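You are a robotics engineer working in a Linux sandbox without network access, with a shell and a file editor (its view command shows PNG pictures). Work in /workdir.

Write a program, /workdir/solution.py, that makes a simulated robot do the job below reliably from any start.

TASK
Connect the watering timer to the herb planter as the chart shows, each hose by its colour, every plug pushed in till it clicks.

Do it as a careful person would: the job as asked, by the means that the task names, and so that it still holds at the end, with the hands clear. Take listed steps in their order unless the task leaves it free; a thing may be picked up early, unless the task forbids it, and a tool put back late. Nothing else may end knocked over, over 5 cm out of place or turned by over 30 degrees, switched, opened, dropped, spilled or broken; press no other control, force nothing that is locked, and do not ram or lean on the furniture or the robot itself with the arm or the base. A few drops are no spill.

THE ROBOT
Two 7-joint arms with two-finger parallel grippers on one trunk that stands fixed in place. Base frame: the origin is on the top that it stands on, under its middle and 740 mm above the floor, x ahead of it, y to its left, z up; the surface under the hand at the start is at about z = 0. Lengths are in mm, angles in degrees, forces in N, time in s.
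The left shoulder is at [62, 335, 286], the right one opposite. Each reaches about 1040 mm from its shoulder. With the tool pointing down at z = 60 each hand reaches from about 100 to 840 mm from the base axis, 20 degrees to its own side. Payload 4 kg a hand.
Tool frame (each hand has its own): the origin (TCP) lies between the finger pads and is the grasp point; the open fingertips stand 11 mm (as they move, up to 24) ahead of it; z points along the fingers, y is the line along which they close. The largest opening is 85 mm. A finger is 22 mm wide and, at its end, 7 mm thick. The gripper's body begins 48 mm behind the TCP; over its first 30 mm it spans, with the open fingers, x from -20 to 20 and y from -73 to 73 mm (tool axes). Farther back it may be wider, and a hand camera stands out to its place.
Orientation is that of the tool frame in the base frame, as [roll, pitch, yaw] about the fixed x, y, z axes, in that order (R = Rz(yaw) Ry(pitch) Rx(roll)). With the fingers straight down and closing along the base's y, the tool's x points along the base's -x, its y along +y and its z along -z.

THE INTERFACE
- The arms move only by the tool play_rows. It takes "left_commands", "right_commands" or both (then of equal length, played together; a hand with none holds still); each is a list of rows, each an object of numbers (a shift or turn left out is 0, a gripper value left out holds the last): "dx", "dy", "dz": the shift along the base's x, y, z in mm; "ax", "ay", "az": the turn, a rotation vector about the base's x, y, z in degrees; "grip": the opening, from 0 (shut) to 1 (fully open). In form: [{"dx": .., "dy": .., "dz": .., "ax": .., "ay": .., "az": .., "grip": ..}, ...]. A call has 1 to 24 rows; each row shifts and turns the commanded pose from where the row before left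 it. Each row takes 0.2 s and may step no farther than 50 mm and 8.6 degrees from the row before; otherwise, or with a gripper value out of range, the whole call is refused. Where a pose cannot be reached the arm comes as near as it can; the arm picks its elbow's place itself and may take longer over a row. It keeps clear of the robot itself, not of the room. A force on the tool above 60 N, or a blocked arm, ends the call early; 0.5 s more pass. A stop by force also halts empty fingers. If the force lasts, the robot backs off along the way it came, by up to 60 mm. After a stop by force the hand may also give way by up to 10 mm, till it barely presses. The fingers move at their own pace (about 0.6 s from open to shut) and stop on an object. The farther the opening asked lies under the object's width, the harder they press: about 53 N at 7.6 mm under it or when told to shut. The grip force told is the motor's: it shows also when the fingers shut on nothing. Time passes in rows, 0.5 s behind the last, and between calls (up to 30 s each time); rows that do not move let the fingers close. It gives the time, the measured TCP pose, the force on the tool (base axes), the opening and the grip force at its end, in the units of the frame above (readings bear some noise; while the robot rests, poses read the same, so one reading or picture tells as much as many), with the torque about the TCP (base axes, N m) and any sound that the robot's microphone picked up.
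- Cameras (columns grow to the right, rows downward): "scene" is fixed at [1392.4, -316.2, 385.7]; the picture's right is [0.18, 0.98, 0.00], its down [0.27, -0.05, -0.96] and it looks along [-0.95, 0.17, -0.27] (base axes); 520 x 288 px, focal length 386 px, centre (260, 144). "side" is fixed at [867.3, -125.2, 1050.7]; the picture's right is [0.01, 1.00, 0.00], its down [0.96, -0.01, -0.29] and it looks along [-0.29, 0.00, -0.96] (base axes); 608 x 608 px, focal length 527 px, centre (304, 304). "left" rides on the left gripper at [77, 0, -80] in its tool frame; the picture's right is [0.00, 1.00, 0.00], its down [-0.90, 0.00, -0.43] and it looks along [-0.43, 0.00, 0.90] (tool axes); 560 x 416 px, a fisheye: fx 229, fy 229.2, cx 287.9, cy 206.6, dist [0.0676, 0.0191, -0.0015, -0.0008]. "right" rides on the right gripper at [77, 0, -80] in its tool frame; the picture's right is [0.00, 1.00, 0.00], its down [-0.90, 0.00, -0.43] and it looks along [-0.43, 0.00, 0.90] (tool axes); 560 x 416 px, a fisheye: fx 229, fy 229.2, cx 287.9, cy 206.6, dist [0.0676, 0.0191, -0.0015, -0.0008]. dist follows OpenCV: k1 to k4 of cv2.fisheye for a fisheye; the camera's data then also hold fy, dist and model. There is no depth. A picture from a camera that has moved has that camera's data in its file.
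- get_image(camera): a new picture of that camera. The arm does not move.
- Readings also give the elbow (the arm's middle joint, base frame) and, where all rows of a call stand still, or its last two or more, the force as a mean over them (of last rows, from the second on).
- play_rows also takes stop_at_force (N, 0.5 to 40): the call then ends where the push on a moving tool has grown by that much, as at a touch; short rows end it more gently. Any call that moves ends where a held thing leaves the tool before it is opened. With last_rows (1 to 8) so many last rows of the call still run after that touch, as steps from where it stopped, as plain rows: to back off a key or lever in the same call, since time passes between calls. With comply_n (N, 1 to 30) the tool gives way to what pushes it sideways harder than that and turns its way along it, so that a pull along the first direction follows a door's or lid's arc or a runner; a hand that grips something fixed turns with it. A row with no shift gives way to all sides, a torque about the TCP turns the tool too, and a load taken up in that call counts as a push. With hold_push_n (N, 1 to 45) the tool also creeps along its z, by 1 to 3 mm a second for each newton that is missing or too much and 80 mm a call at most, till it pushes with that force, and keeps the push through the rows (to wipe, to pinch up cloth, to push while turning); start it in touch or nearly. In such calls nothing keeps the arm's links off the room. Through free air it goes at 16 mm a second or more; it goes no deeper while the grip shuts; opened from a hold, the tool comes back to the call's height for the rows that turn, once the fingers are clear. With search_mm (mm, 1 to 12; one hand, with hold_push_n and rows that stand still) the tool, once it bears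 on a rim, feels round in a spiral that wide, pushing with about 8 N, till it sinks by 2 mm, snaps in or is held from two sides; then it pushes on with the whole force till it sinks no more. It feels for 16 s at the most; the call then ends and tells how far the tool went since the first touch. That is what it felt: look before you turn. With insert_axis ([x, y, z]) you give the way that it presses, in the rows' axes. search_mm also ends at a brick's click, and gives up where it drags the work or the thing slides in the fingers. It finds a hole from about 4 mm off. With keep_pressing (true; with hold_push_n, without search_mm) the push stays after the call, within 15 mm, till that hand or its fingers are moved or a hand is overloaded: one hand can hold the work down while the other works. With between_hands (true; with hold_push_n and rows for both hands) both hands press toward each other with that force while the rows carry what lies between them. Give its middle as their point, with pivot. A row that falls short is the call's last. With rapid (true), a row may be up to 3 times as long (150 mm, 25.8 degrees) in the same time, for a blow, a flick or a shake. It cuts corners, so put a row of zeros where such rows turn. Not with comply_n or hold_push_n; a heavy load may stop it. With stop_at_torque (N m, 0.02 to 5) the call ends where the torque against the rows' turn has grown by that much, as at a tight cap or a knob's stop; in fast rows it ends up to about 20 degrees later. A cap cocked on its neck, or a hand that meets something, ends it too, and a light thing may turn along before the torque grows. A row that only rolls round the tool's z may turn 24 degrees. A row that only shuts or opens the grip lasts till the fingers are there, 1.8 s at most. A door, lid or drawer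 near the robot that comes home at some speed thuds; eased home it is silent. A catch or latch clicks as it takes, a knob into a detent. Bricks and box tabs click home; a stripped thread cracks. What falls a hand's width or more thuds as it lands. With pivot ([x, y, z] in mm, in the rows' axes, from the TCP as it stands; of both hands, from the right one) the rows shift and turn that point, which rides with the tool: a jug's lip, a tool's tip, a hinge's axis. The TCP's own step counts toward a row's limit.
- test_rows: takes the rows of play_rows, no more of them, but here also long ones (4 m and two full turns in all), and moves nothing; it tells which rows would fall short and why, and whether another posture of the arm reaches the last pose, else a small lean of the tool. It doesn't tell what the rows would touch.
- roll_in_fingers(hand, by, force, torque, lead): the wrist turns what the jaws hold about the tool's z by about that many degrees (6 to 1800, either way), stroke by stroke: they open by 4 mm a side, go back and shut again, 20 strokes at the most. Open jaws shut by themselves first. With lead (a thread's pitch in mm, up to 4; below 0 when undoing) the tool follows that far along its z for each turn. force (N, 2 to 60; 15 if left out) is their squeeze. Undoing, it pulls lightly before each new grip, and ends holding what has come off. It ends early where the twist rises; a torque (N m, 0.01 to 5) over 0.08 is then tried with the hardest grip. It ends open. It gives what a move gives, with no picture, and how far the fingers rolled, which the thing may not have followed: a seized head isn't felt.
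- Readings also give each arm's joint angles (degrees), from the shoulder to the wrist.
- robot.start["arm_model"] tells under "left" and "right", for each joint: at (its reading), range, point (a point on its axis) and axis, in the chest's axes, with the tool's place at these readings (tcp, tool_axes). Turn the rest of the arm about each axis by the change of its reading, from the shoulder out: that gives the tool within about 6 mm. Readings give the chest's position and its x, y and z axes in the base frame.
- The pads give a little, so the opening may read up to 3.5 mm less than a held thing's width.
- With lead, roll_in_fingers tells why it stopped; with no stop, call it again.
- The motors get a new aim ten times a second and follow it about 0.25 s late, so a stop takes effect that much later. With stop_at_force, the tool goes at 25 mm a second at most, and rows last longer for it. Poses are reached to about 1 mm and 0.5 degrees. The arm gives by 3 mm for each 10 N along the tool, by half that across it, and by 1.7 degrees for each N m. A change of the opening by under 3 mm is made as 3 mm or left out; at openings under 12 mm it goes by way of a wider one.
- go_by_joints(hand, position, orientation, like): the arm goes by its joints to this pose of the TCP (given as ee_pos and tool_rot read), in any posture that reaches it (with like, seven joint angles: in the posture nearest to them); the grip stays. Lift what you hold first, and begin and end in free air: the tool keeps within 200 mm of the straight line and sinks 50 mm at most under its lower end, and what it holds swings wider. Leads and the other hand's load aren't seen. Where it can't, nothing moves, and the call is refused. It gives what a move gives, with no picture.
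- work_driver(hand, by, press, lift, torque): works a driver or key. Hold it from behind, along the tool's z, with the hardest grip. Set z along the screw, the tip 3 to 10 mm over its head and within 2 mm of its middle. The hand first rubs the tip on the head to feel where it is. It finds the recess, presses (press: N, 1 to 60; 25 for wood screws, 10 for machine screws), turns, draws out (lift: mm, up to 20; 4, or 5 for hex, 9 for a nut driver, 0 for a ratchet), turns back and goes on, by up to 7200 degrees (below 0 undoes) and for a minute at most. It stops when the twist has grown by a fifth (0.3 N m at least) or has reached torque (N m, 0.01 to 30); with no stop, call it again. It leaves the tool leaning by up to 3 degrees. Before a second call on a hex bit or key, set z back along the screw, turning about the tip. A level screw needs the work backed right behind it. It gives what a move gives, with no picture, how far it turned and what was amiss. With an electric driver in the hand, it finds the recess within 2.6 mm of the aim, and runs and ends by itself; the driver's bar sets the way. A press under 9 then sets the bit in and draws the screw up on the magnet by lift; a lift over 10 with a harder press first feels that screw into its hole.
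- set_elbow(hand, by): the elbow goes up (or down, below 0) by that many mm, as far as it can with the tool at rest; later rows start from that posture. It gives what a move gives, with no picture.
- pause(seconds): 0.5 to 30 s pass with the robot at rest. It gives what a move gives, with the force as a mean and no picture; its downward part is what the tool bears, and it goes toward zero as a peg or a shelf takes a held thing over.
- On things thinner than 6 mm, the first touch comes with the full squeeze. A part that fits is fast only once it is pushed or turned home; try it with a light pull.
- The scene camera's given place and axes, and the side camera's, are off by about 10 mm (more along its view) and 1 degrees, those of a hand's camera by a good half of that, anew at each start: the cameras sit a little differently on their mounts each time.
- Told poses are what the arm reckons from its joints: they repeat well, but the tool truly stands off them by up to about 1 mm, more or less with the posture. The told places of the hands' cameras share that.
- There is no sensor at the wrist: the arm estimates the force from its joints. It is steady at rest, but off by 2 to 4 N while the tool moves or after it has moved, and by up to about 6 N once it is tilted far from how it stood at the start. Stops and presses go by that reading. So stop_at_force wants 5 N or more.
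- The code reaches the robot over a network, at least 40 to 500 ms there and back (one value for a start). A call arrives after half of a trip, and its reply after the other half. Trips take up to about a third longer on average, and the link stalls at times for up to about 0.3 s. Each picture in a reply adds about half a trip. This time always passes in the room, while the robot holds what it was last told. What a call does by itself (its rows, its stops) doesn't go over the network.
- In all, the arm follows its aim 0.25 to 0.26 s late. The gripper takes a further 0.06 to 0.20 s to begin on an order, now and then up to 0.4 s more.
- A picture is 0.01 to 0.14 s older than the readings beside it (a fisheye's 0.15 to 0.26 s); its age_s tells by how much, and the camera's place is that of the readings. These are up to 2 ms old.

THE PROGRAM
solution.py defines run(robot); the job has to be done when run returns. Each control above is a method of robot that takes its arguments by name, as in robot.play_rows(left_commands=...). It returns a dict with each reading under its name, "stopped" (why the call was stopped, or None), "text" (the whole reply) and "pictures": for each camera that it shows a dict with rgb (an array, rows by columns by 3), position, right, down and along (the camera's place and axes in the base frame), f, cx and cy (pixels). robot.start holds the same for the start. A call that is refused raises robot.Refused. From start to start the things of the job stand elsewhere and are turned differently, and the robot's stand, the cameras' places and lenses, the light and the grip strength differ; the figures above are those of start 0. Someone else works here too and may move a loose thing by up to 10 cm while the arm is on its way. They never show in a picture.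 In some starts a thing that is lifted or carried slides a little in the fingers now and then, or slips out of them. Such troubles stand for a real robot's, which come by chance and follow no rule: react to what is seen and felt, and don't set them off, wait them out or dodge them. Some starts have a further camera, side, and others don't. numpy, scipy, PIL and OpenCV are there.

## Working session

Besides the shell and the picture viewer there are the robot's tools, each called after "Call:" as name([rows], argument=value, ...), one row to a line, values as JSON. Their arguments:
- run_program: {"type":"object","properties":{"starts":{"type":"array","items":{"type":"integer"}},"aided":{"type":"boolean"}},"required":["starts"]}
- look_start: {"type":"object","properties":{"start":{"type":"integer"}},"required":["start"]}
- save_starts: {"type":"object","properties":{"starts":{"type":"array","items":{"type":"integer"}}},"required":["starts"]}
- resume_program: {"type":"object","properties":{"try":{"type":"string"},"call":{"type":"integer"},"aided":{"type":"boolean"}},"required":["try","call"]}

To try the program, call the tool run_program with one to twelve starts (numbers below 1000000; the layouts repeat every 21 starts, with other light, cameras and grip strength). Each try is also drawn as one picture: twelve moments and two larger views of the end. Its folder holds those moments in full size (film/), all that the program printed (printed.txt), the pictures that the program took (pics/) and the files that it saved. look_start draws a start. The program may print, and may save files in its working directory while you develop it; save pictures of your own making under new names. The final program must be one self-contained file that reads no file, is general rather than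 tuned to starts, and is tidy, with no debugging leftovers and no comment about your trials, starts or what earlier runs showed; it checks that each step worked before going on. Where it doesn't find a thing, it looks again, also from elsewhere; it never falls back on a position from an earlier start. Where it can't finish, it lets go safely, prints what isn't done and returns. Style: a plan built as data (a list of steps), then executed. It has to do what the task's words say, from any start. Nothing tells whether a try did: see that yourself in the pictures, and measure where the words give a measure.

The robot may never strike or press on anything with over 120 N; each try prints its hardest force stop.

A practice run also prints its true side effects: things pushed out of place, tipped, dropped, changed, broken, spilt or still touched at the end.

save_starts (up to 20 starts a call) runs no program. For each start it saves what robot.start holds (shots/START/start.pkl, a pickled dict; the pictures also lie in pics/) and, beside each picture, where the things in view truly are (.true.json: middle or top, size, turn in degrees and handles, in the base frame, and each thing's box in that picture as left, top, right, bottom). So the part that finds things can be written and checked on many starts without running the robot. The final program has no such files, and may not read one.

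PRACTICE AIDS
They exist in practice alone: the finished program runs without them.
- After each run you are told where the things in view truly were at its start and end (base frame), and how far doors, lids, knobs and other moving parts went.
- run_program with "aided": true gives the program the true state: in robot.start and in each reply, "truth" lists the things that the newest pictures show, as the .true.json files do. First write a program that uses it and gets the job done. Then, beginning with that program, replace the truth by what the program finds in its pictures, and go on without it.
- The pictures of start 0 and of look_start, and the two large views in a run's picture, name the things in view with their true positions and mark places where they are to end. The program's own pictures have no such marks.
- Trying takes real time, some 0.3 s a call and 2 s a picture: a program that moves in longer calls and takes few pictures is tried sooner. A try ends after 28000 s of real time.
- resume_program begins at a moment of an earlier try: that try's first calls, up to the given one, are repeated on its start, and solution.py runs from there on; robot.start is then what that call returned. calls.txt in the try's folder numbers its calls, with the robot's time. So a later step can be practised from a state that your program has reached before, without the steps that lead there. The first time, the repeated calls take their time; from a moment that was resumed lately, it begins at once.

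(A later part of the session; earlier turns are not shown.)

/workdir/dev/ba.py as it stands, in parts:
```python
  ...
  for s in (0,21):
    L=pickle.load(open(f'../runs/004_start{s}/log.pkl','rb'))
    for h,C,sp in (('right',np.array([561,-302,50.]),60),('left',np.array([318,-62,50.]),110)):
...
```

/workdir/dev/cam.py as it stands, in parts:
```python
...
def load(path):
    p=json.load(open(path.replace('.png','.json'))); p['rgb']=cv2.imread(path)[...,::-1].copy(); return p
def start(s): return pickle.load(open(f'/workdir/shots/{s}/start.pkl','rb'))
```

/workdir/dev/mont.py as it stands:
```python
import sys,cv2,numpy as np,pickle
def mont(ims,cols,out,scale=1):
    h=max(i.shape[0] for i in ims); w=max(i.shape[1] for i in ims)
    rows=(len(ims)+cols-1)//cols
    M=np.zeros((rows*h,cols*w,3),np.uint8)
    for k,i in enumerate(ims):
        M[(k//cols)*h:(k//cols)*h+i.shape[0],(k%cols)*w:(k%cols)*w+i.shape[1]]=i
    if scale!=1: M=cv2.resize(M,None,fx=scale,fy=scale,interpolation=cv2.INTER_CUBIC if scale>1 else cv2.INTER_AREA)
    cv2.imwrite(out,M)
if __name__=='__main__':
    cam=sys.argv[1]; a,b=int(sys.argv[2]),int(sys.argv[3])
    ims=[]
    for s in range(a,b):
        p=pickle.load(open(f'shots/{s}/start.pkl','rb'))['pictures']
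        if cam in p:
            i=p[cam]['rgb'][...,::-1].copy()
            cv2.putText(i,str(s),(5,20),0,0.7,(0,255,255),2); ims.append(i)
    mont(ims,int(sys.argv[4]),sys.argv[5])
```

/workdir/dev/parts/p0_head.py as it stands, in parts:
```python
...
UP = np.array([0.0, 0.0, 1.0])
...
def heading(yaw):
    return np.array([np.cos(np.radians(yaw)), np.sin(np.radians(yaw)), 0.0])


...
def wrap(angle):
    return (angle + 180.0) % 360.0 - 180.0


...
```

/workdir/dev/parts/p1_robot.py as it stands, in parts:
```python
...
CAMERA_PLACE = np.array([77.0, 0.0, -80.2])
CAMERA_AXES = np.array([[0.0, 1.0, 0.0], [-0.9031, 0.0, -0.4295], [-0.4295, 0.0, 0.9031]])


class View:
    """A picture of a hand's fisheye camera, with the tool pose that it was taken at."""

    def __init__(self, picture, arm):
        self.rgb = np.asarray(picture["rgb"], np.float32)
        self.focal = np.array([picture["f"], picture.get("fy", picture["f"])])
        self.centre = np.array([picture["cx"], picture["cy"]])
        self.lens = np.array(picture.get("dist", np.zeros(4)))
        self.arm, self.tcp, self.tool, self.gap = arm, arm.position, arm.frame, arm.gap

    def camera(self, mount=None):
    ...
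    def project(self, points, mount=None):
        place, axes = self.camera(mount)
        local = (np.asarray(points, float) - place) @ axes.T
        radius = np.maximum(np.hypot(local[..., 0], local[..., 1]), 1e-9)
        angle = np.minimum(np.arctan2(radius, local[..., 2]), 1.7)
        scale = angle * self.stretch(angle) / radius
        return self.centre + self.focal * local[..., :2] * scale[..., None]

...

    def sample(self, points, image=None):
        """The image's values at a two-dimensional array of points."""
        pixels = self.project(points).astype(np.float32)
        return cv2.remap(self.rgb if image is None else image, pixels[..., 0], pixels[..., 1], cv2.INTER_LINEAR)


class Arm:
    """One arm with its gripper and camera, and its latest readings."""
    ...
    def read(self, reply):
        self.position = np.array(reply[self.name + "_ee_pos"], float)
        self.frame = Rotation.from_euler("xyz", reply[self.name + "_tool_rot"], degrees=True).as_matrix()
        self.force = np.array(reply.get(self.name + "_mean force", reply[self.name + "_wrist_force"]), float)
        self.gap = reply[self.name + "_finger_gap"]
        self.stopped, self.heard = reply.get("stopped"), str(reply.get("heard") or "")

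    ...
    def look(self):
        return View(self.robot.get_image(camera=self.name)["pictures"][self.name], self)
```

Call:
run_program(starts=[1,2,3,4,7,8,9,12,17,18], aided=true)

```text
start 1: the program ran to its end; ended at 62 s after 31 calls; force stops 0; side effects: none; picture: runs/010_start1/film.png
truly, at the start (base frame, mm): red hose middle [520.0, -208.0, 3.0]; red hose plug middle [738.0, -423.0, 8.0], turned -135.0 degrees; red hose plug middle [302.0, 7.0, 8.0], turned -135.0 degrees; blue hose middle [468.0, -115.0, 3.0]; blue hose plug middle [691.0, -326.0, 8.0], turned -133.0 degrees; blue hose plug middle [246.0, 96.0, 8.0], turned -133.0 degrees; yellow hose middle [455.0, -271.0, 3.0]; yellow hose plug middle [640.0, -515.0, 8.0], turned -143.0 degrees; yellow hose plug middle [270.0, -26.0, 8.0], turned -143.0 degrees; watering chart middle [332.0, -617.0, 133.0], turned 148.0 degrees
truly, at the end (base frame, mm): red hose middle [520.0, -208.0, 3.0]; red hose plug middle [738.0, -423.0, 8.0], turned -135.0 degrees; red hose plug middle [302.0, 7.0, 8.0], turned -135.0 degrees; blue hose middle [468.0, -115.0, 3.0]; blue hose plug middle [691.0, -326.0, 8.0], turned -133.0 degrees; blue hose plug middle [246.0, 96.0, 8.0], turned -133.0 degrees; yellow hose middle [455.0, -271.0, 3.0]; yellow hose plug middle [640.0, -515.0, 8.0], turned -143.0 degrees; yellow hose plug middle [270.0, -26.0, 8.0], turned -143.0 degrees

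start 2: the program ran to its end; ended at 56 s after 31 calls; force stops 0; side effects: none; picture: runs/010_start2/film.png
truly, at the start (base frame, mm): red hose middle [339.0, -114.0, 3.0]; red hose plug middle [528.0, -355.0, 8.0], turned -142.0 degrees; red hose plug middle [150.0, 127.0, 8.0], turned -142.0 degrees; blue hose middle [457.0, -83.0, 3.0]; blue hose plug middle [655.0, -317.0, 8.0], turned -140.0 degrees; blue hose plug middle [258.0, 150.0, 8.0], turned -140.0 degrees; yellow hose middle [539.0, -148.0, 3.0]; yellow hose plug middle [745.0, -376.0, 8.0], turned -138.0 degrees; yellow hose plug middle [334.0, 79.0, 8.0], turned -138.0 degrees; watering chart middle [243.0, -573.0, 133.0], turned 146.0 degrees
truly, at the end (base frame, mm): red hose middle [339.0, -114.0, 3.0]; red hose plug middle [528.0, -355.0, 8.0], turned -142.0 degrees; red hose plug middle [150.0, 127.0, 8.0], turned -142.0 degrees; blue hose middle [457.0, -83.0, 3.0]; blue hose plug middle [655.0, -317.0, 8.0], turned -140.0 degrees; blue hose plug middle [258.0, 150.0, 8.0], turned -140.0 degrees; yellow hose middle [539.0, -148.0, 3.0]; yellow hose plug middle [745.0, -376.0, 8.0], turned -138.0 degrees; yellow hose plug middle [334.0, 79.0, 8.0], turned -138.0 degrees

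start 3: the program ran to its end; ended at 50 s after 31 calls; force stops 0; side effects: none; picture: runs/010_start3/film.png
truly, at the start (base frame, mm): red hose middle [519.0, -201.0, 5.0]; red hose plug middle [778.0, -340.0, 8.0], turned -103.0 degrees; red hose plug middle [298.0, 5.0, 8.0], turned -131.0 degrees; blue hose middle [544.0, -157.0, 3.0]; blue hose plug middle [723.0, -404.0, 8.0], turned -146.0 degrees; blue hose plug middle [341.0, 72.0, 8.0], turned -139.0 degrees; yellow hose middle [451.0, -95.0, 5.0]; yellow hose plug middle [712.0, -250.0, 8.0], turned -115.0 degrees; yellow hose plug middle [205.0, 87.0, 8.0], turned -126.0 degrees; watering chart middle [395.0, -538.0, 133.0], turned 149.0 degrees
truly, at the end (base frame, mm): red hose middle [519.0, -201.0, 5.0]; red hose plug middle [778.0, -340.0, 8.0], turned -103.0 degrees; red hose plug middle [298.0, 5.0, 8.0], turned -131.0 degrees; blue hose middle [544.0, -157.0, 3.0]; blue hose plug middle [723.0, -404.0, 8.0], turned -146.0 degrees; blue hose plug middle [341.0, 72.0, 8.0], turned -139.0 degrees; yellow hose middle [451.0, -95.0, 5.0]; yellow hose plug middle [712.0, -250.0, 8.0], turned -115.0 degrees; yellow hose plug middle [205.0, 87.0, 8.0], turned -126.0 degrees

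start 4: the program ran to its end; ended at 62 s after 31 calls; force stops 0; side effects: none; picture: runs/010_start4/film.png
truly, at the start (base frame, mm): red hose middle [375.0, -78.0, 5.0]; red hose plug middle [595.0, -290.0, 8.0], turned -133.0 degrees; red hose plug middle [153.0, 132.0, 8.0], turned -132.0 degrees; blue hose middle [481.0, -155.0, 3.0]; blue hose plug middle [702.0, -363.0, 8.0], turned -135.0 degrees; blue hose plug middle [230.0, 18.0, 8.0], turned -123.0 degrees; yellow hose middle [324.0, -146.0, 3.0]; yellow hose plug middle [527.0, -376.0, 8.0], turned -139.0 degrees; yellow hose plug middle [121.0, 84.0, 8.0], turned -139.0 degrees; watering chart middle [288.0, -511.0, 133.0], turned 145.0 degrees
truly, at the end (base frame, mm): red hose middle [375.0, -78.0, 5.0]; red hose plug middle [595.0, -290.0, 8.0], turned -133.0 degrees; red hose plug middle [153.0, 132.0, 8.0], turned -132.0 degrees; blue hose middle [481.0, -155.0, 3.0]; blue hose plug middle [702.0, -363.0, 8.0], turned -135.0 degrees; blue hose plug middle [230.0, 18.0, 8.0], turned -123.0 degrees; yellow hose middle [324.0, -146.0, 3.0]; yellow hose plug middle [527.0, -376.0, 8.0], turned -139.0 degrees; yellow hose plug middle [121.0, 84.0, 8.0], turned -139.0 degrees

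start 7: the program ran to its end; ended at 51 s after 31 calls; force stops 0; side effects: none; picture: runs/010_start7/film.png
truly, at the start (base frame, mm): red hose middle [567.0, -124.0, 7.0]; red hose plug middle [807.0, -309.0, 8.0], turned -121.0 degrees; red hose plug middle [369.0, 105.0, 8.0], turned -152.0 degrees; blue hose middle [516.0, -29.0, 6.0]; blue hose plug middle [691.0, -279.0, 10.0], turned -59.0 degrees; blue hose plug middle [315.0, 204.0, 8.0], turned -151.0 degrees; yellow hose middle [514.0, -41.0, 5.0]; yellow hose plug middle [784.0, -122.0, -22.0], turned -92.0 degrees; yellow hose plug middle [275.0, 139.0, 8.0], turned -127.0 degrees; watering chart middle [298.0, -491.0, 133.0], turned 134.0 degrees
truly, at the end (base frame, mm): red hose middle [567.0, -124.0, 7.0]; red hose plug middle [807.0, -309.0, 8.0], turned -121.0 degrees; red hose plug middle [369.0, 105.0, 8.0], turned -152.0 degrees; blue hose middle [516.0, -29.0, 6.0]; blue hose plug middle [691.0, -279.0, 10.0], turned -59.0 degrees; blue hose plug middle [315.0, 204.0, 8.0], turned -151.0 degrees; yellow hose middle [514.0, -41.0, 5.0]; yellow hose plug middle [784.0, -122.0, -22.0], turned -92.0 degrees; yellow hose plug middle [275.0, 139.0, 8.0], turned -127.0 degrees

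start 8: the program ran to its end; ended at 57 s after 31 calls; force stops 0; side effects: none; picture: runs/010_start8/film.png
truly, at the start (base frame, mm): red hose middle [454.0, -184.0, 3.0]; red hose plug middle [697.0, -370.0, 8.0], turned -130.0 degrees; red hose plug middle [195.0, -22.0, 8.0], turned -126.0 degrees; blue hose middle [325.0, -148.0, 6.0]; blue hose plug middle [532.0, -364.0, 8.0], turned -119.0 degrees; blue hose plug middle [176.0, 118.0, 8.0], turned -151.0 degrees; yellow hose middle [442.0, -218.0, 5.0]; yellow hose plug middle [626.0, -463.0, 8.0], turned -144.0 degrees; yellow hose plug middle [257.0, 26.0, 8.0], turned -144.0 degrees; watering chart middle [278.0, -514.0, 133.0], turned 144.0 degrees
truly, at the end (base frame, mm): red hose middle [454.0, -184.0, 3.0]; red hose plug middle [697.0, -370.0, 8.0], turned -130.0 degrees; red hose plug middle [195.0, -22.0, 8.0], turned -126.0 degrees; blue hose middle [325.0, -148.0, 6.0]; blue hose plug middle [532.0, -364.0, 8.0], turned -119.0 degrees; blue hose plug middle [176.0, 118.0, 8.0], turned -151.0 degrees; yellow hose middle [442.0, -218.0, 5.0]; yellow hose plug middle [626.0, -463.0, 8.0], turned -144.0 degrees; yellow hose plug middle [257.0, 26.0, 8.0], turned -144.0 degrees

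start 9: the program ran to its end; ended at 63 s after 31 calls; force stops 0; side effects: none; picture: runs/010_start9/film.png
truly, at the start (base frame, mm): red hose middle [354.0, -166.0, 5.0]; red hose plug middle [633.0, -251.0, 9.0], turned -91.0 degrees; red hose plug middle [136.0, 36.0, 9.0], turned -147.0 degrees; blue hose middle [487.0, -182.0, 3.0]; blue hose plug middle [719.0, -383.0, 8.0], turned -131.0 degrees; blue hose plug middle [255.0, 18.0, 8.0], turned -131.0 degrees; yellow hose middle [405.0, -236.0, 3.0]; yellow hose plug middle [604.0, -462.0, 8.0], turned -128.0 degrees; yellow hose plug middle [211.0, -2.0, 8.0], turned -139.0 degrees; watering chart middle [352.0, -648.0, 133.0], turned 121.0 degrees
truly, at the end (base frame, mm): red hose middle [354.0, -166.0, 5.0]; red hose plug middle [633.0, -251.0, 9.0], turned -91.0 degrees; red hose plug middle [136.0, 36.0, 9.0], turned -147.0 degrees; blue hose middle [487.0, -182.0, 3.0]; blue hose plug middle [719.0, -383.0, 8.0], turned -131.0 degrees; blue hose plug middle [255.0, 18.0, 8.0], turned -131.0 degrees; yellow hose middle [405.0, -236.0, 3.0]; yellow hose plug middle [604.0, -462.0, 8.0], turned -128.0 degrees; yellow hose plug middle [211.0, -2.0, 8.0], turned -139.0 degrees

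start 12: the program ran to its end; ended at 59 s after 31 calls; force stops 0; side effects: none; picture: runs/010_start12/film.png
truly, at the start (base frame, mm): red hose middle [470.0, -248.0, 3.0]; red hose plug middle [712.0, -436.0, 8.0], turned -128.0 degrees; red hose plug middle [227.0, -60.0, 8.0], turned -128.0 degrees; blue hose middle [314.0, -79.0, 3.0]; blue hose plug middle [547.0, -278.0, 8.0], turned -131.0 degrees; blue hose plug middle [81.0, 120.0, 8.0], turned -130.0 degrees; yellow hose middle [481.0, -190.0, 3.0]; yellow hose plug middle [716.0, -387.0, 8.0], turned -130.0 degrees; yellow hose plug middle [246.0, 8.0, 8.0], turned -130.0 degrees; watering chart middle [372.0, -602.0, 133.0], turned 134.0 degrees
truly, at the end (base frame, mm): red hose middle [470.0, -248.0, 3.0]; red hose plug middle [712.0, -436.0, 8.0], turned -128.0 degrees; red hose plug middle [227.0, -60.0, 8.0], turned -128.0 degrees; blue hose middle [314.0, -79.0, 3.0]; blue hose plug middle [547.0, -278.0, 8.0], turned -131.0 degrees; blue hose plug middle [81.0, 120.0, 8.0], turned -130.0 degrees; yellow hose middle [481.0, -190.0, 3.0]; yellow hose plug middle [716.0, -387.0, 8.0], turned -130.0 degrees; yellow hose plug middle [246.0, 8.0, 8.0], turned -130.0 degrees

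start 17: the program ran to its end; ended at 55 s after 31 calls; force stops 0; side effects: none; picture: runs/010_start17/film.png
truly, at the start (base frame, mm): red hose middle [434.0, -60.0, 3.0]; red hose plug middle [638.0, -289.0, 8.0], turned -138.0 degrees; red hose plug middle [230.0, 168.0, 8.0], turned -138.0 degrees; blue hose middle [520.0, -228.0, 3.0]; blue hose plug middle [765.0, -413.0, 8.0], turned -128.0 degrees; blue hose plug middle [279.0, -42.0, 8.0], turned -134.0 degrees; yellow hose middle [375.0, -130.0, 5.0]; yellow hose plug middle [579.0, -346.0, 8.0], turned -120.0 degrees; yellow hose plug middle [194.0, 112.0, 8.0], turned -135.0 degrees; watering chart middle [351.0, -582.0, 133.0], turned 120.0 degrees
truly, at the end (base frame, mm): red hose middle [434.0, -60.0, 3.0]; red hose plug middle [638.0, -289.0, 8.0], turned -138.0 degrees; red hose plug middle [230.0, 168.0, 8.0], turned -138.0 degrees; blue hose middle [520.0, -228.0, 3.0]; blue hose plug middle [765.0, -413.0, 8.0], turned -128.0 degrees; blue hose plug middle [279.0, -42.0, 8.0], turned -134.0 degrees; yellow hose middle [375.0, -130.0, 5.0]; yellow hose plug middle [579.0, -346.0, 8.0], turned -120.0 degrees; yellow hose plug middle [194.0, 112.0, 8.0], turned -135.0 degrees

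start 18: the program ran to its end; ended at 50 s after 31 calls; force stops 0; side effects: none; picture: runs/010_start18/film.png
truly, at the start (base frame, mm): red hose middle [333.0, -131.0, 3.0]; red hose plug middle [549.0, -348.0, 8.0], turned -135.0 degrees; red hose plug middle [117.0, 86.0, 8.0], turned -135.0 degrees; blue hose middle [524.0, -143.0, 3.0]; blue hose plug middle [747.0, -353.0, 8.0], turned -133.0 degrees; blue hose plug middle [301.0, 67.0, 8.0], turned -133.0 degrees; yellow hose middle [405.0, -157.0, 3.0]; yellow hose plug middle [610.0, -384.0, 8.0], turned -138.0 degrees; yellow hose plug middle [200.0, 71.0, 8.0], turned -138.0 degrees; watering chart middle [349.0, -645.0, 133.0], turned 144.0 degrees
truly, at the end (base frame, mm): red hose middle [333.0, -131.0, 3.0]; red hose plug middle [549.0, -348.0, 8.0], turned -135.0 degrees; red hose plug middle [117.0, 86.0, 8.0], turned -135.0 degrees; blue hose middle [524.0, -143.0, 3.0]; blue hose plug middle [747.0, -353.0, 8.0], turned -133.0 degrees; blue hose plug middle [301.0, 67.0, 8.0], turned -133.0 degrees; yellow hose middle [405.0, -157.0, 3.0]; yellow hose plug middle [610.0, -384.0, 8.0], turned -138.0 degrees; yellow hose plug middle [200.0, 71.0, 8.0], turned -138.0 degrees
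```

```bash
cd /workdir/dev; cat > off.py <<'E'
import glob,json,pickle,sys,os
from mont import mont
for _f in sorted(glob.glob('/workdir/dev/parts/p*.py')): exec(compile(open(_f).read(),_f,'exec'))
np.set_printoptions(suppress=True,linewidth=220,precision=1)
class FakeArm:
    def __init__(s,name): s.name=name; s.mount=np.zeros(6)
def views(run,keep=None):
    d=f'/workdir/runs/{run}'; L=pickle.load(open(d+'/log.pkl','rb')); arms={h:FakeArm(h) for h in('left','right')}; out=[]
    for e in L:
        if keep and not keep(e): continue
        f=f"{d}/pics/{e['no']:03d}_{e['hand']}"
        if not os.path.exists(f+'.json'): continue
        p=json.load(open(f+'.json')); p['rgb']=cv2.imread(f+'.png')[...,::-1]
        a=arms[e['hand']]; a.position,a.frame,a.gap=e['tcp'],e['tool'],e['gap']; a.mount=e['mount']
        v=View(p,a); v.meta=e; v.no=e['no']; out.append(v)
    return out
def bgr(x): return np.ascontiguousarray(np.clip(x,0,255).astype(np.uint8)[...,::-1])
def label(i,t): cv2.putText(i,str(t),(5,20),0,0.6,(0,255,255),2); return i
E
cat > t3.py <<'E'
from off import *
V=views('010_start4'); print([v.no for v in V])
mont([label(bgr(v.rgb),v.no) for v in V],4,'a.png',.9)
E
python t3.py
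```

```text
[13, 15]
```

View /workdir/dev/a.png

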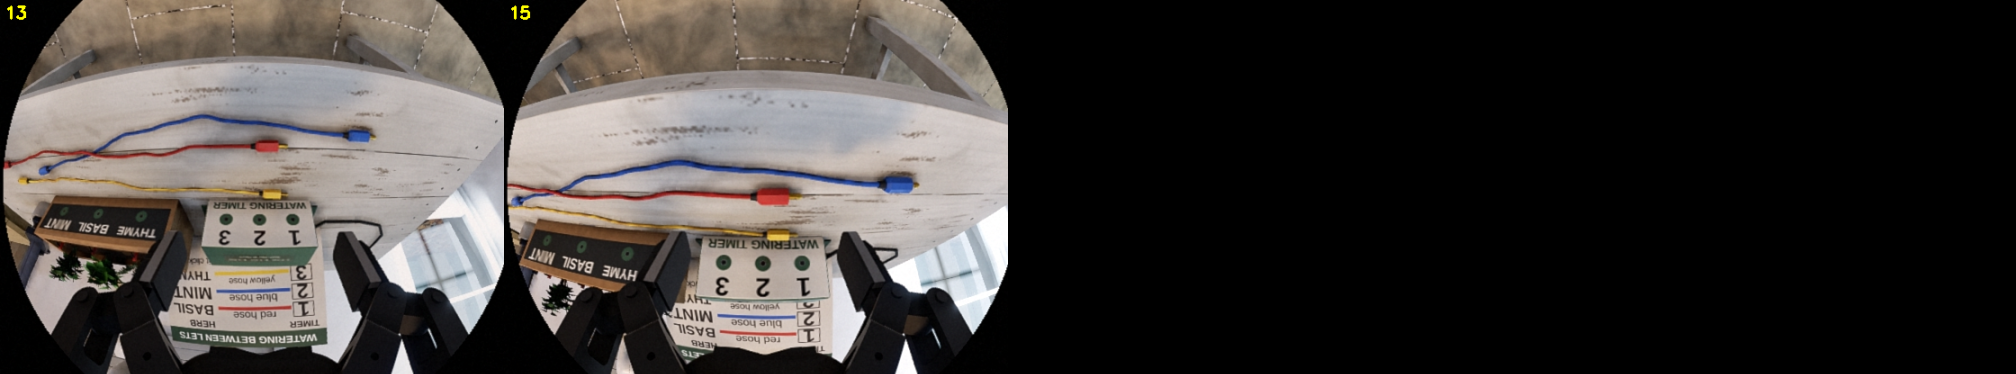

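```bash
cd /workdir/dev; ls ../runs/010_start4/pics | grep png | tr '\n' ' '; head -c 900 ../runs/010_start4/calls.txt; python - <<'E'
import re
s=open('off.py').read()
s=s.replace("""    for e in L:
        if keep and not keep(e): continue
        f=f"{d}/pics/{e['no']:03d}_{e['hand']}"
        if not os.path.exists(f+'.json'): continue
""","""    F=[f[:-4] for f in sorted(glob.glob(d+'/pics/*.png'),key=lambda f:int(os.path.basename(f).split('_')[0])) if f.endswith(('left.png','right.png')) and not os.path.basename(f).startswith('000')]
    if len(F)!=len(L): print('picture count',len(F),len(L))
    for e,f in zip(L,F[len(F)-len(L):] if len(F)>len(L) else F):
        if keep and not keep(e): continue
        assert f.endswith(e['hand'])
""")
open('off.py','w').write(s)
E
python t3.py
```

```text
000_left.png 000_right.png 000_scene.png 000_side.png 009_left.png 010_right.png 011_scene.png 013_right.png 015_right.png 018_right.png 021_right.png 023_right.png 027_left.png 029_left.png 032_left.png 034_left.png 037_left.png 1 1.6 s play_rows
2 12.9 s go_by_joints
3 14.1 s play_rows
4 15.5 s play_rows
5 26.1 s go_by_joints
6 27.3 s play_rows
7 27.5 s get_image
8 27.9 s get_image
9 28.3 s get_image
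10 30.9 s play_rows
11 31.2 s get_image
12 33.1 s play_rows
13 33.3 s get_image
14 35.8 s play_rows
15 36.0 s get_image
16 39.7 s play_rows
17 40.0 s get_image
18 42.6 s play_rows
19 42.9 s get_image
20 45.2 s play_rows
21 47.6 s play_rows
22 47.8 s get_image
23 49.7 s play_rows
24 50.0 s get_image
25 52.5 s play_rows
26 52.7 s get_image
27 56.4 s play_rows
28 56.7 s get_image
29 59.4 s play_rows
30 59.6 s get_image
31 62.1 s play_rows
[7, 8, 11, 13, 15, 17, 19, 22, 24, 26, 28, 30]
```

View /workdir/dev/a.png

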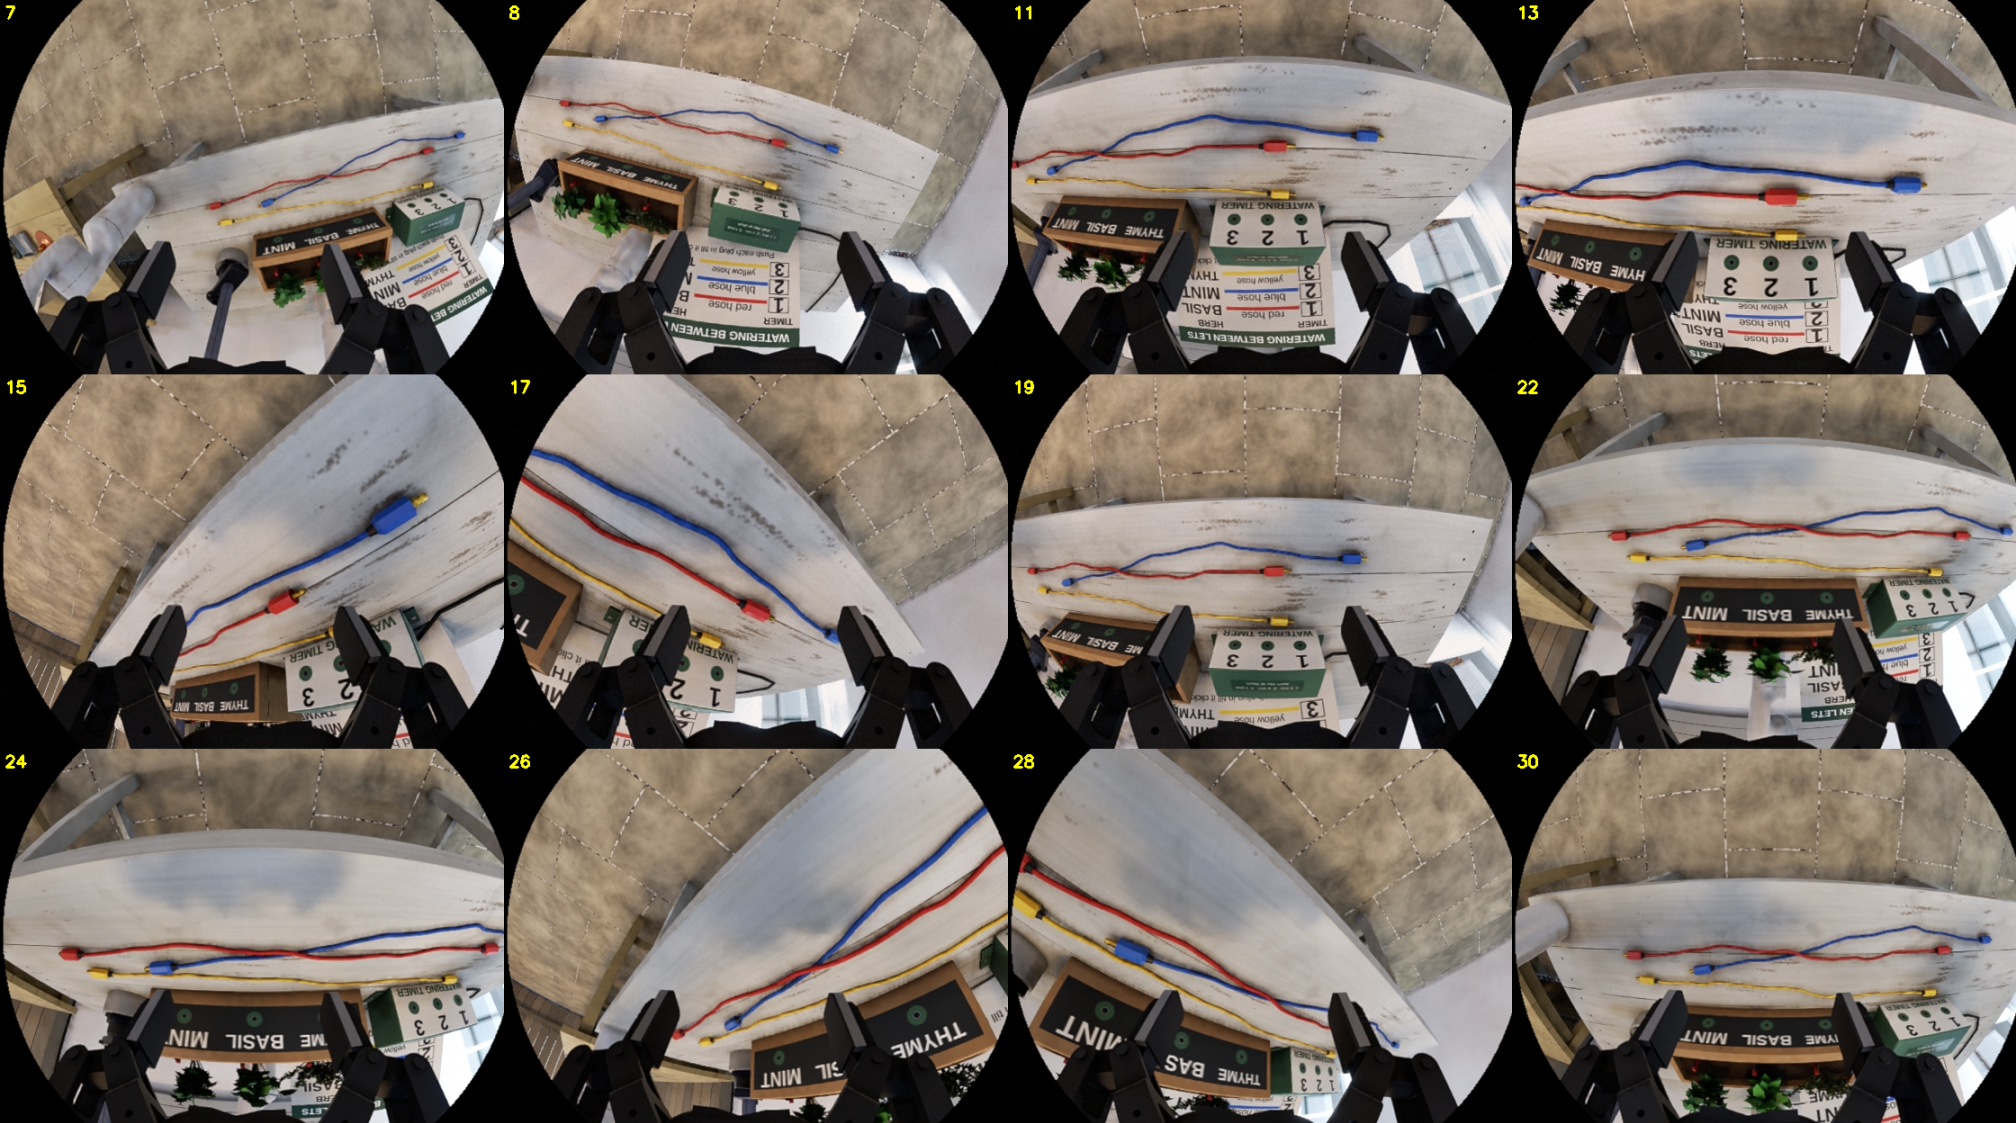

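```bash
cd /workdir/dev; cat > t4.py <<'E'
from off import *
import cam
np.set_printoptions(precision=2)
def white(rgb):
    lo=rgb.min(-1); v=lo[lo>25]; a,b=np.percentile(v,[65,88])
    return np.median(rgb[(lo>=a)&(lo<=b)],0)
tiles=[]
H=np.zeros((300,720,3),np.uint8)
for s in range(40):
    st=cam.start(s)
    for h in('left','right'):
        p=st['pictures'][h]; rgb=p['rgb'].astype(np.float32); w=white(rgb); c=rgb/w
        hsv=cv2.cvtColor(c,cv2.COLOR_RGB2HSV)
        m=hsv[...,2]>.25
        x=((hsv[...,0][m]+60)%360*2).astype(int).clip(0,719); y=(299-hsv[...,1][m]*299).astype(int)
        H[y,x]=(c[m][:,::-1]*190).clip(0,255)
        if s<40 and h=='right': print(s,w.round(0),end=' ')
cv2.imwrite('b.png',cv2.resize(H,None,fx=2,fy=2,interpolation=0))
print()
for s in (1,2,3,4,7,8,9,12,17,18):
    V=views(f'010_start{s}'); out={}
    for v in V[2:]:
        w=white(v.rgb); hsv=cv2.cvtColor(v.rgb/w,cv2.COLOR_RGB2HSV)
        for t in v.meta['truth']:
            if t['name'].endswith('plug'):
                uv=v.project(np.array(t['centre'])); 
                if 60<uv[0]<500 and 30<uv[1]<240 and np.linalg.norm(v.place-t['centre'])<330:
                    x,y=uv.round().astype(int); P=hsv[y-7:y+8,x-7:x+8].reshape(-1,3); P=P[np.argsort(-P[:,1]*P[:,2])[:25]]
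                    P[:,0]=(P[:,0]+60)%360-60
                    out.setdefault(t['name'].split()[0],[]).append(np.median(P,0))
    print(s,{k:(np.percentile(x,10,0).round(2).tolist(),np.percentile(x,90,0).round(2).tolist()) for k,x in out.items()}.__repr__().replace('000',''))
E
python t4.py | sed -E 's/([0-9]\.[0-9]{2})[0-9]+/\1/g'
```

```text
0 [200. 187. 179.] 1 [230. 221. 220.] 2 [187. 185. 183.] 3 [187. 180. 175.] 4 [188. 179. 174.] 5 [198. 197. 201.] 6 [200. 197. 190.] 7 [203. 192. 184.] 8 [195. 195. 192.] 9 [172. 173. 173.] 10 [175. 174. 173.] 11 [208. 199. 181.] 12 [176. 164. 153.] 13 [188. 188. 187.] 14 [188. 181. 177.] 15 [243. 234. 227.] 16 [177. 175. 174.] 17 [177. 173. 170.] 18 [200. 199. 200.] 19 [207. 204. 209.] 20 [165. 171. 177.] 21 [174. 171. 172.] 22 [218. 209. 210.] 23 [204. 199. 203.] 24 [151. 154. 163.] 25 [210. 205. 203.] 26 [203. 189. 182.] 27 [254. 253. 250.] 28 [146. 148. 150.] 29 [175. 164. 160.] 30 [194. 189. 181.] 31 [197. 196. 198.] 32 [201. 203. 204.] 33 [202. 205. 217.] 34 [209. 205. 206.] 35 [196. 185. 184.] 36 [190. 183. 179.] 37 [220. 212. 208.] 38 [192. 200. 200.] 39 [197. 197. 191.] 
1 {'blue': ([218.32, 0.62, 0.92], [221.91, 0.74, 1.01]), 'red': ([-0.28, 0.62, 0.99], [2.69, 0.68, 1.08]), 'yellow': ([43.97, 0.77, 0.86], [43.97, 0.77, 0.86])}
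2 {'blue': ([222.33, 0.62, 0.93], [225.52, 0.73, 0.98]), 'yellow': ([48.02, 0.63, 1.12], [51.84, 0.68, 1.24])}
3 {'red': ([0.77, 0.68, 0.88], [33.20, 0.81, 1.12]), 'yellow': ([48.54, 0.63, 1.0], [51.45, 0.70, 1.15]), 'blue': ([222.13, 0.70, 0.92], [225.19, 0.79, 1.05])}
4 {'red': ([-0.34, 0.67, 0.97], [2.34, 0.69, 0.99]), 'blue': ([220.78, 0.68, 0.79], [224.35, 0.76, 0.95])}
7 {'red': ([-1.12, 0.68, 0.94], [0.87, 0.70, 0.99]), 'blue': ([222.22, 0.73, 0.89], [222.89, 0.81, 0.95]), 'yellow': ([46.81, 0.66, 0.83], [51.70, 0.75, 1.15])}
8 {'red': ([-0.50, 0.66, 0.85], [2.44, 0.76, 1.04]), 'yellow': ([46.70, 0.64, 1.07], [52.68, 0.74, 1.23]), 'blue': ([220.83, 0.69, 1.04], [220.83, 0.69, 1.04])}
9 {'red': ([-1.52, 0.66, 0.89], [1.63, 0.74, 1.12]), 'blue': ([217.28, 0.63, 1.00], [221.33, 0.72, 1.09]), 'yellow': ([47.63, 0.64, 1.09], [48.61, 0.75, 1.19])}
12 {'blue': ([221.99, 0.68, 1.01], [222.69, 0.70, 1.04]), 'red': ([1.73, 0.63, 0.97], [1.73, 0.63, 0.97]), 'yellow': ([49.13, 0.63, 1.14], [52.22, 0.70, 1.23])}
17 {'red': ([-0.10, 0.68, 0.93], [2.44, 0.75, 1.03]), 'blue': ([221.36, 0.62, 0.95], [222.92, 0.69, 0.98]), 'yellow': ([50.61, 0.66, 1.12], [50.61, 0.66, 1.12])}
18 {'blue': ([219.50, 0.68, 0.93], [221.36, 0.75, 1.04]), 'yellow': ([47.56, 0.66, 1.08], [50.04, 0.68, 1.21])}
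```

View /workdir/dev/b.png

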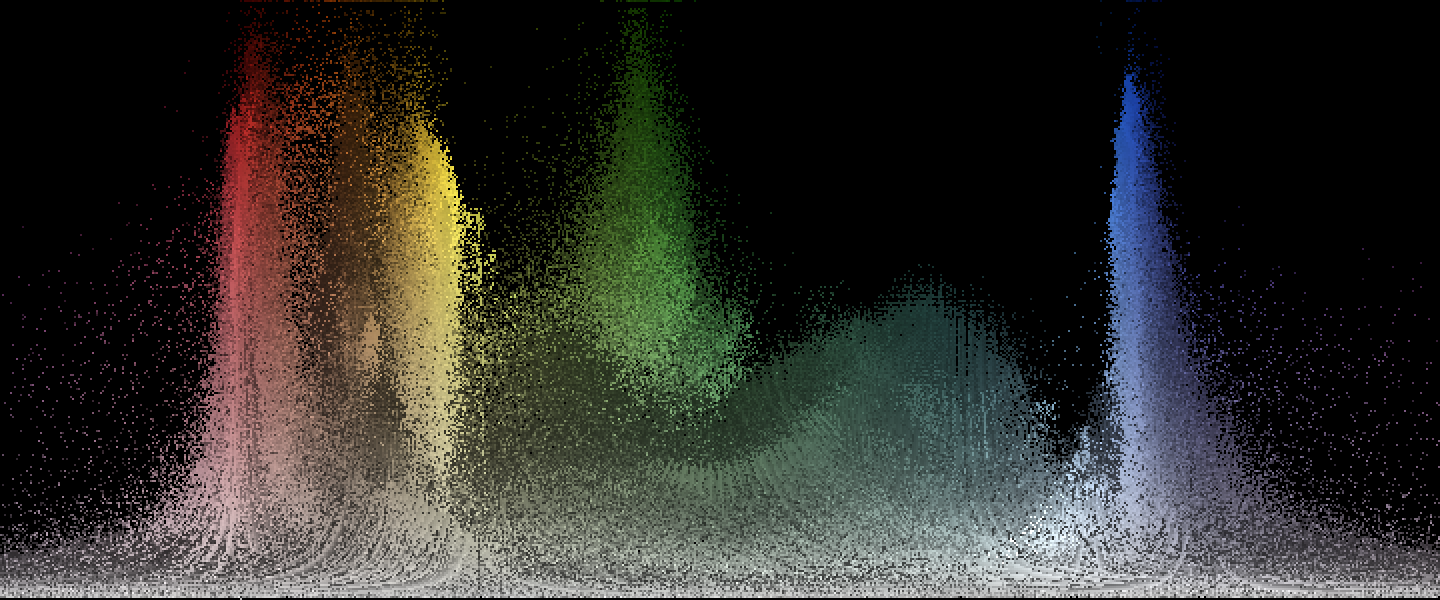

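```bash
cd /workdir/dev; python - <<'E'
s=open('parts/p1_robot.py').read()
s=s.replace('''CAMERA_AXES = np.array([[0.0, 1.0, 0.0], [-0.9031, 0.0, -0.4295], [-0.4295, 0.0, 0.9031]])
''','''CAMERA_AXES = np.array([[0.0, 1.0, 0.0], [-0.9031, 0.0, -0.4295], [-0.4295, 0.0, 0.9031]])

# A tint's hue, how far the hue may stray, and the saturation at which it counts half.
TINTS = {"red": (-1, 15, 0.40), "yellow": (49, 14, 0.40), "blue": (222, 20, 0.42),
         "green": (150, 38, 0.20), "wood": (25, 11, 0.42)}


def ramp(value, zero, one):
    return np.clip((value - zero) / (one - zero), 0.0, 1.0)
''')
s=s.replace('''        self.rgb = np.asarray(picture["rgb"], np.float32)
''','''        rgb = np.asarray(picture["rgb"], np.float32)
        pale = rgb.min(axis=-1)
        low, high = np.percentile(pale[pale > 0.15 * pale.mean()], [65, 88])
        self.rgb = rgb / np.median(rgb[(pale >= low) & (pale <= high)], axis=0)
        self.hsv = cv2.cvtColor(self.rgb, cv2.COLOR_RGB2HSV)
''')
s=s.replace('''    def sample(self, points, image=None):''','''    def tint(self, name):
        """How clearly each pixel shows this tint, from 0 to 1."""
        hue, stray, half = TINTS[name]
        off = np.abs(wrap(self.hsv[..., 0] - hue))
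        return (ramp(off, 1.2 * stray, 0.8 * stray) * ramp(self.hsv[..., 1], 0.6 * half, 1.4 * half)
                * ramp(self.hsv[..., 2], 0.12, 0.22)).astype(np.float32)

    def sample(self, points, image=None):''')
open('parts/p1_robot.py','w').write(s)
s=open('off.py').read()
s=s.replace("def bgr(x): return np.ascontiguousarray(np.clip(x,0,255)","def bgr(x): return np.ascontiguousarray(np.clip(x*190,0,255)")
s+='''
def startviews(s):
    st=pickle.load(open(f'/workdir/shots/{s}/start.pkl','rb')); out=[]
    class R: start=st
    for h in('left','right'): out.append(View(st['pictures'][h],Arm(R,h)))
    return out
def grey3(x): return np.repeat(x[...,None],3,-1)
'''
open('off.py','w').write(s)
E
cat > t5.py <<'E'
from off import *
V=views('010_start4'); ims=[]
n=heading(45);u=heading(-45)
a,b=np.meshgrid(np.arange(-260,260,1.),np.arange(-200,100,1.))
for v,C,z in ((V[1],[505,-320,0],95),(V[6],[505,-320,0],95),(V[0],[250,-90,0],105),(V[1],[250,-90,0],105)):
    P=np.array(C)+a[...,None]*u+b[...,None]*n+UP*z
    ims+=[bgr(v.sample(P)),bgr(np.stack([v.sample(P,v.tint('wood')),v.sample(P,v.tint('green')),0*a],-1))]
mont(ims,4,'a.png')
E
python t5.py
```

```text
(no output)
```

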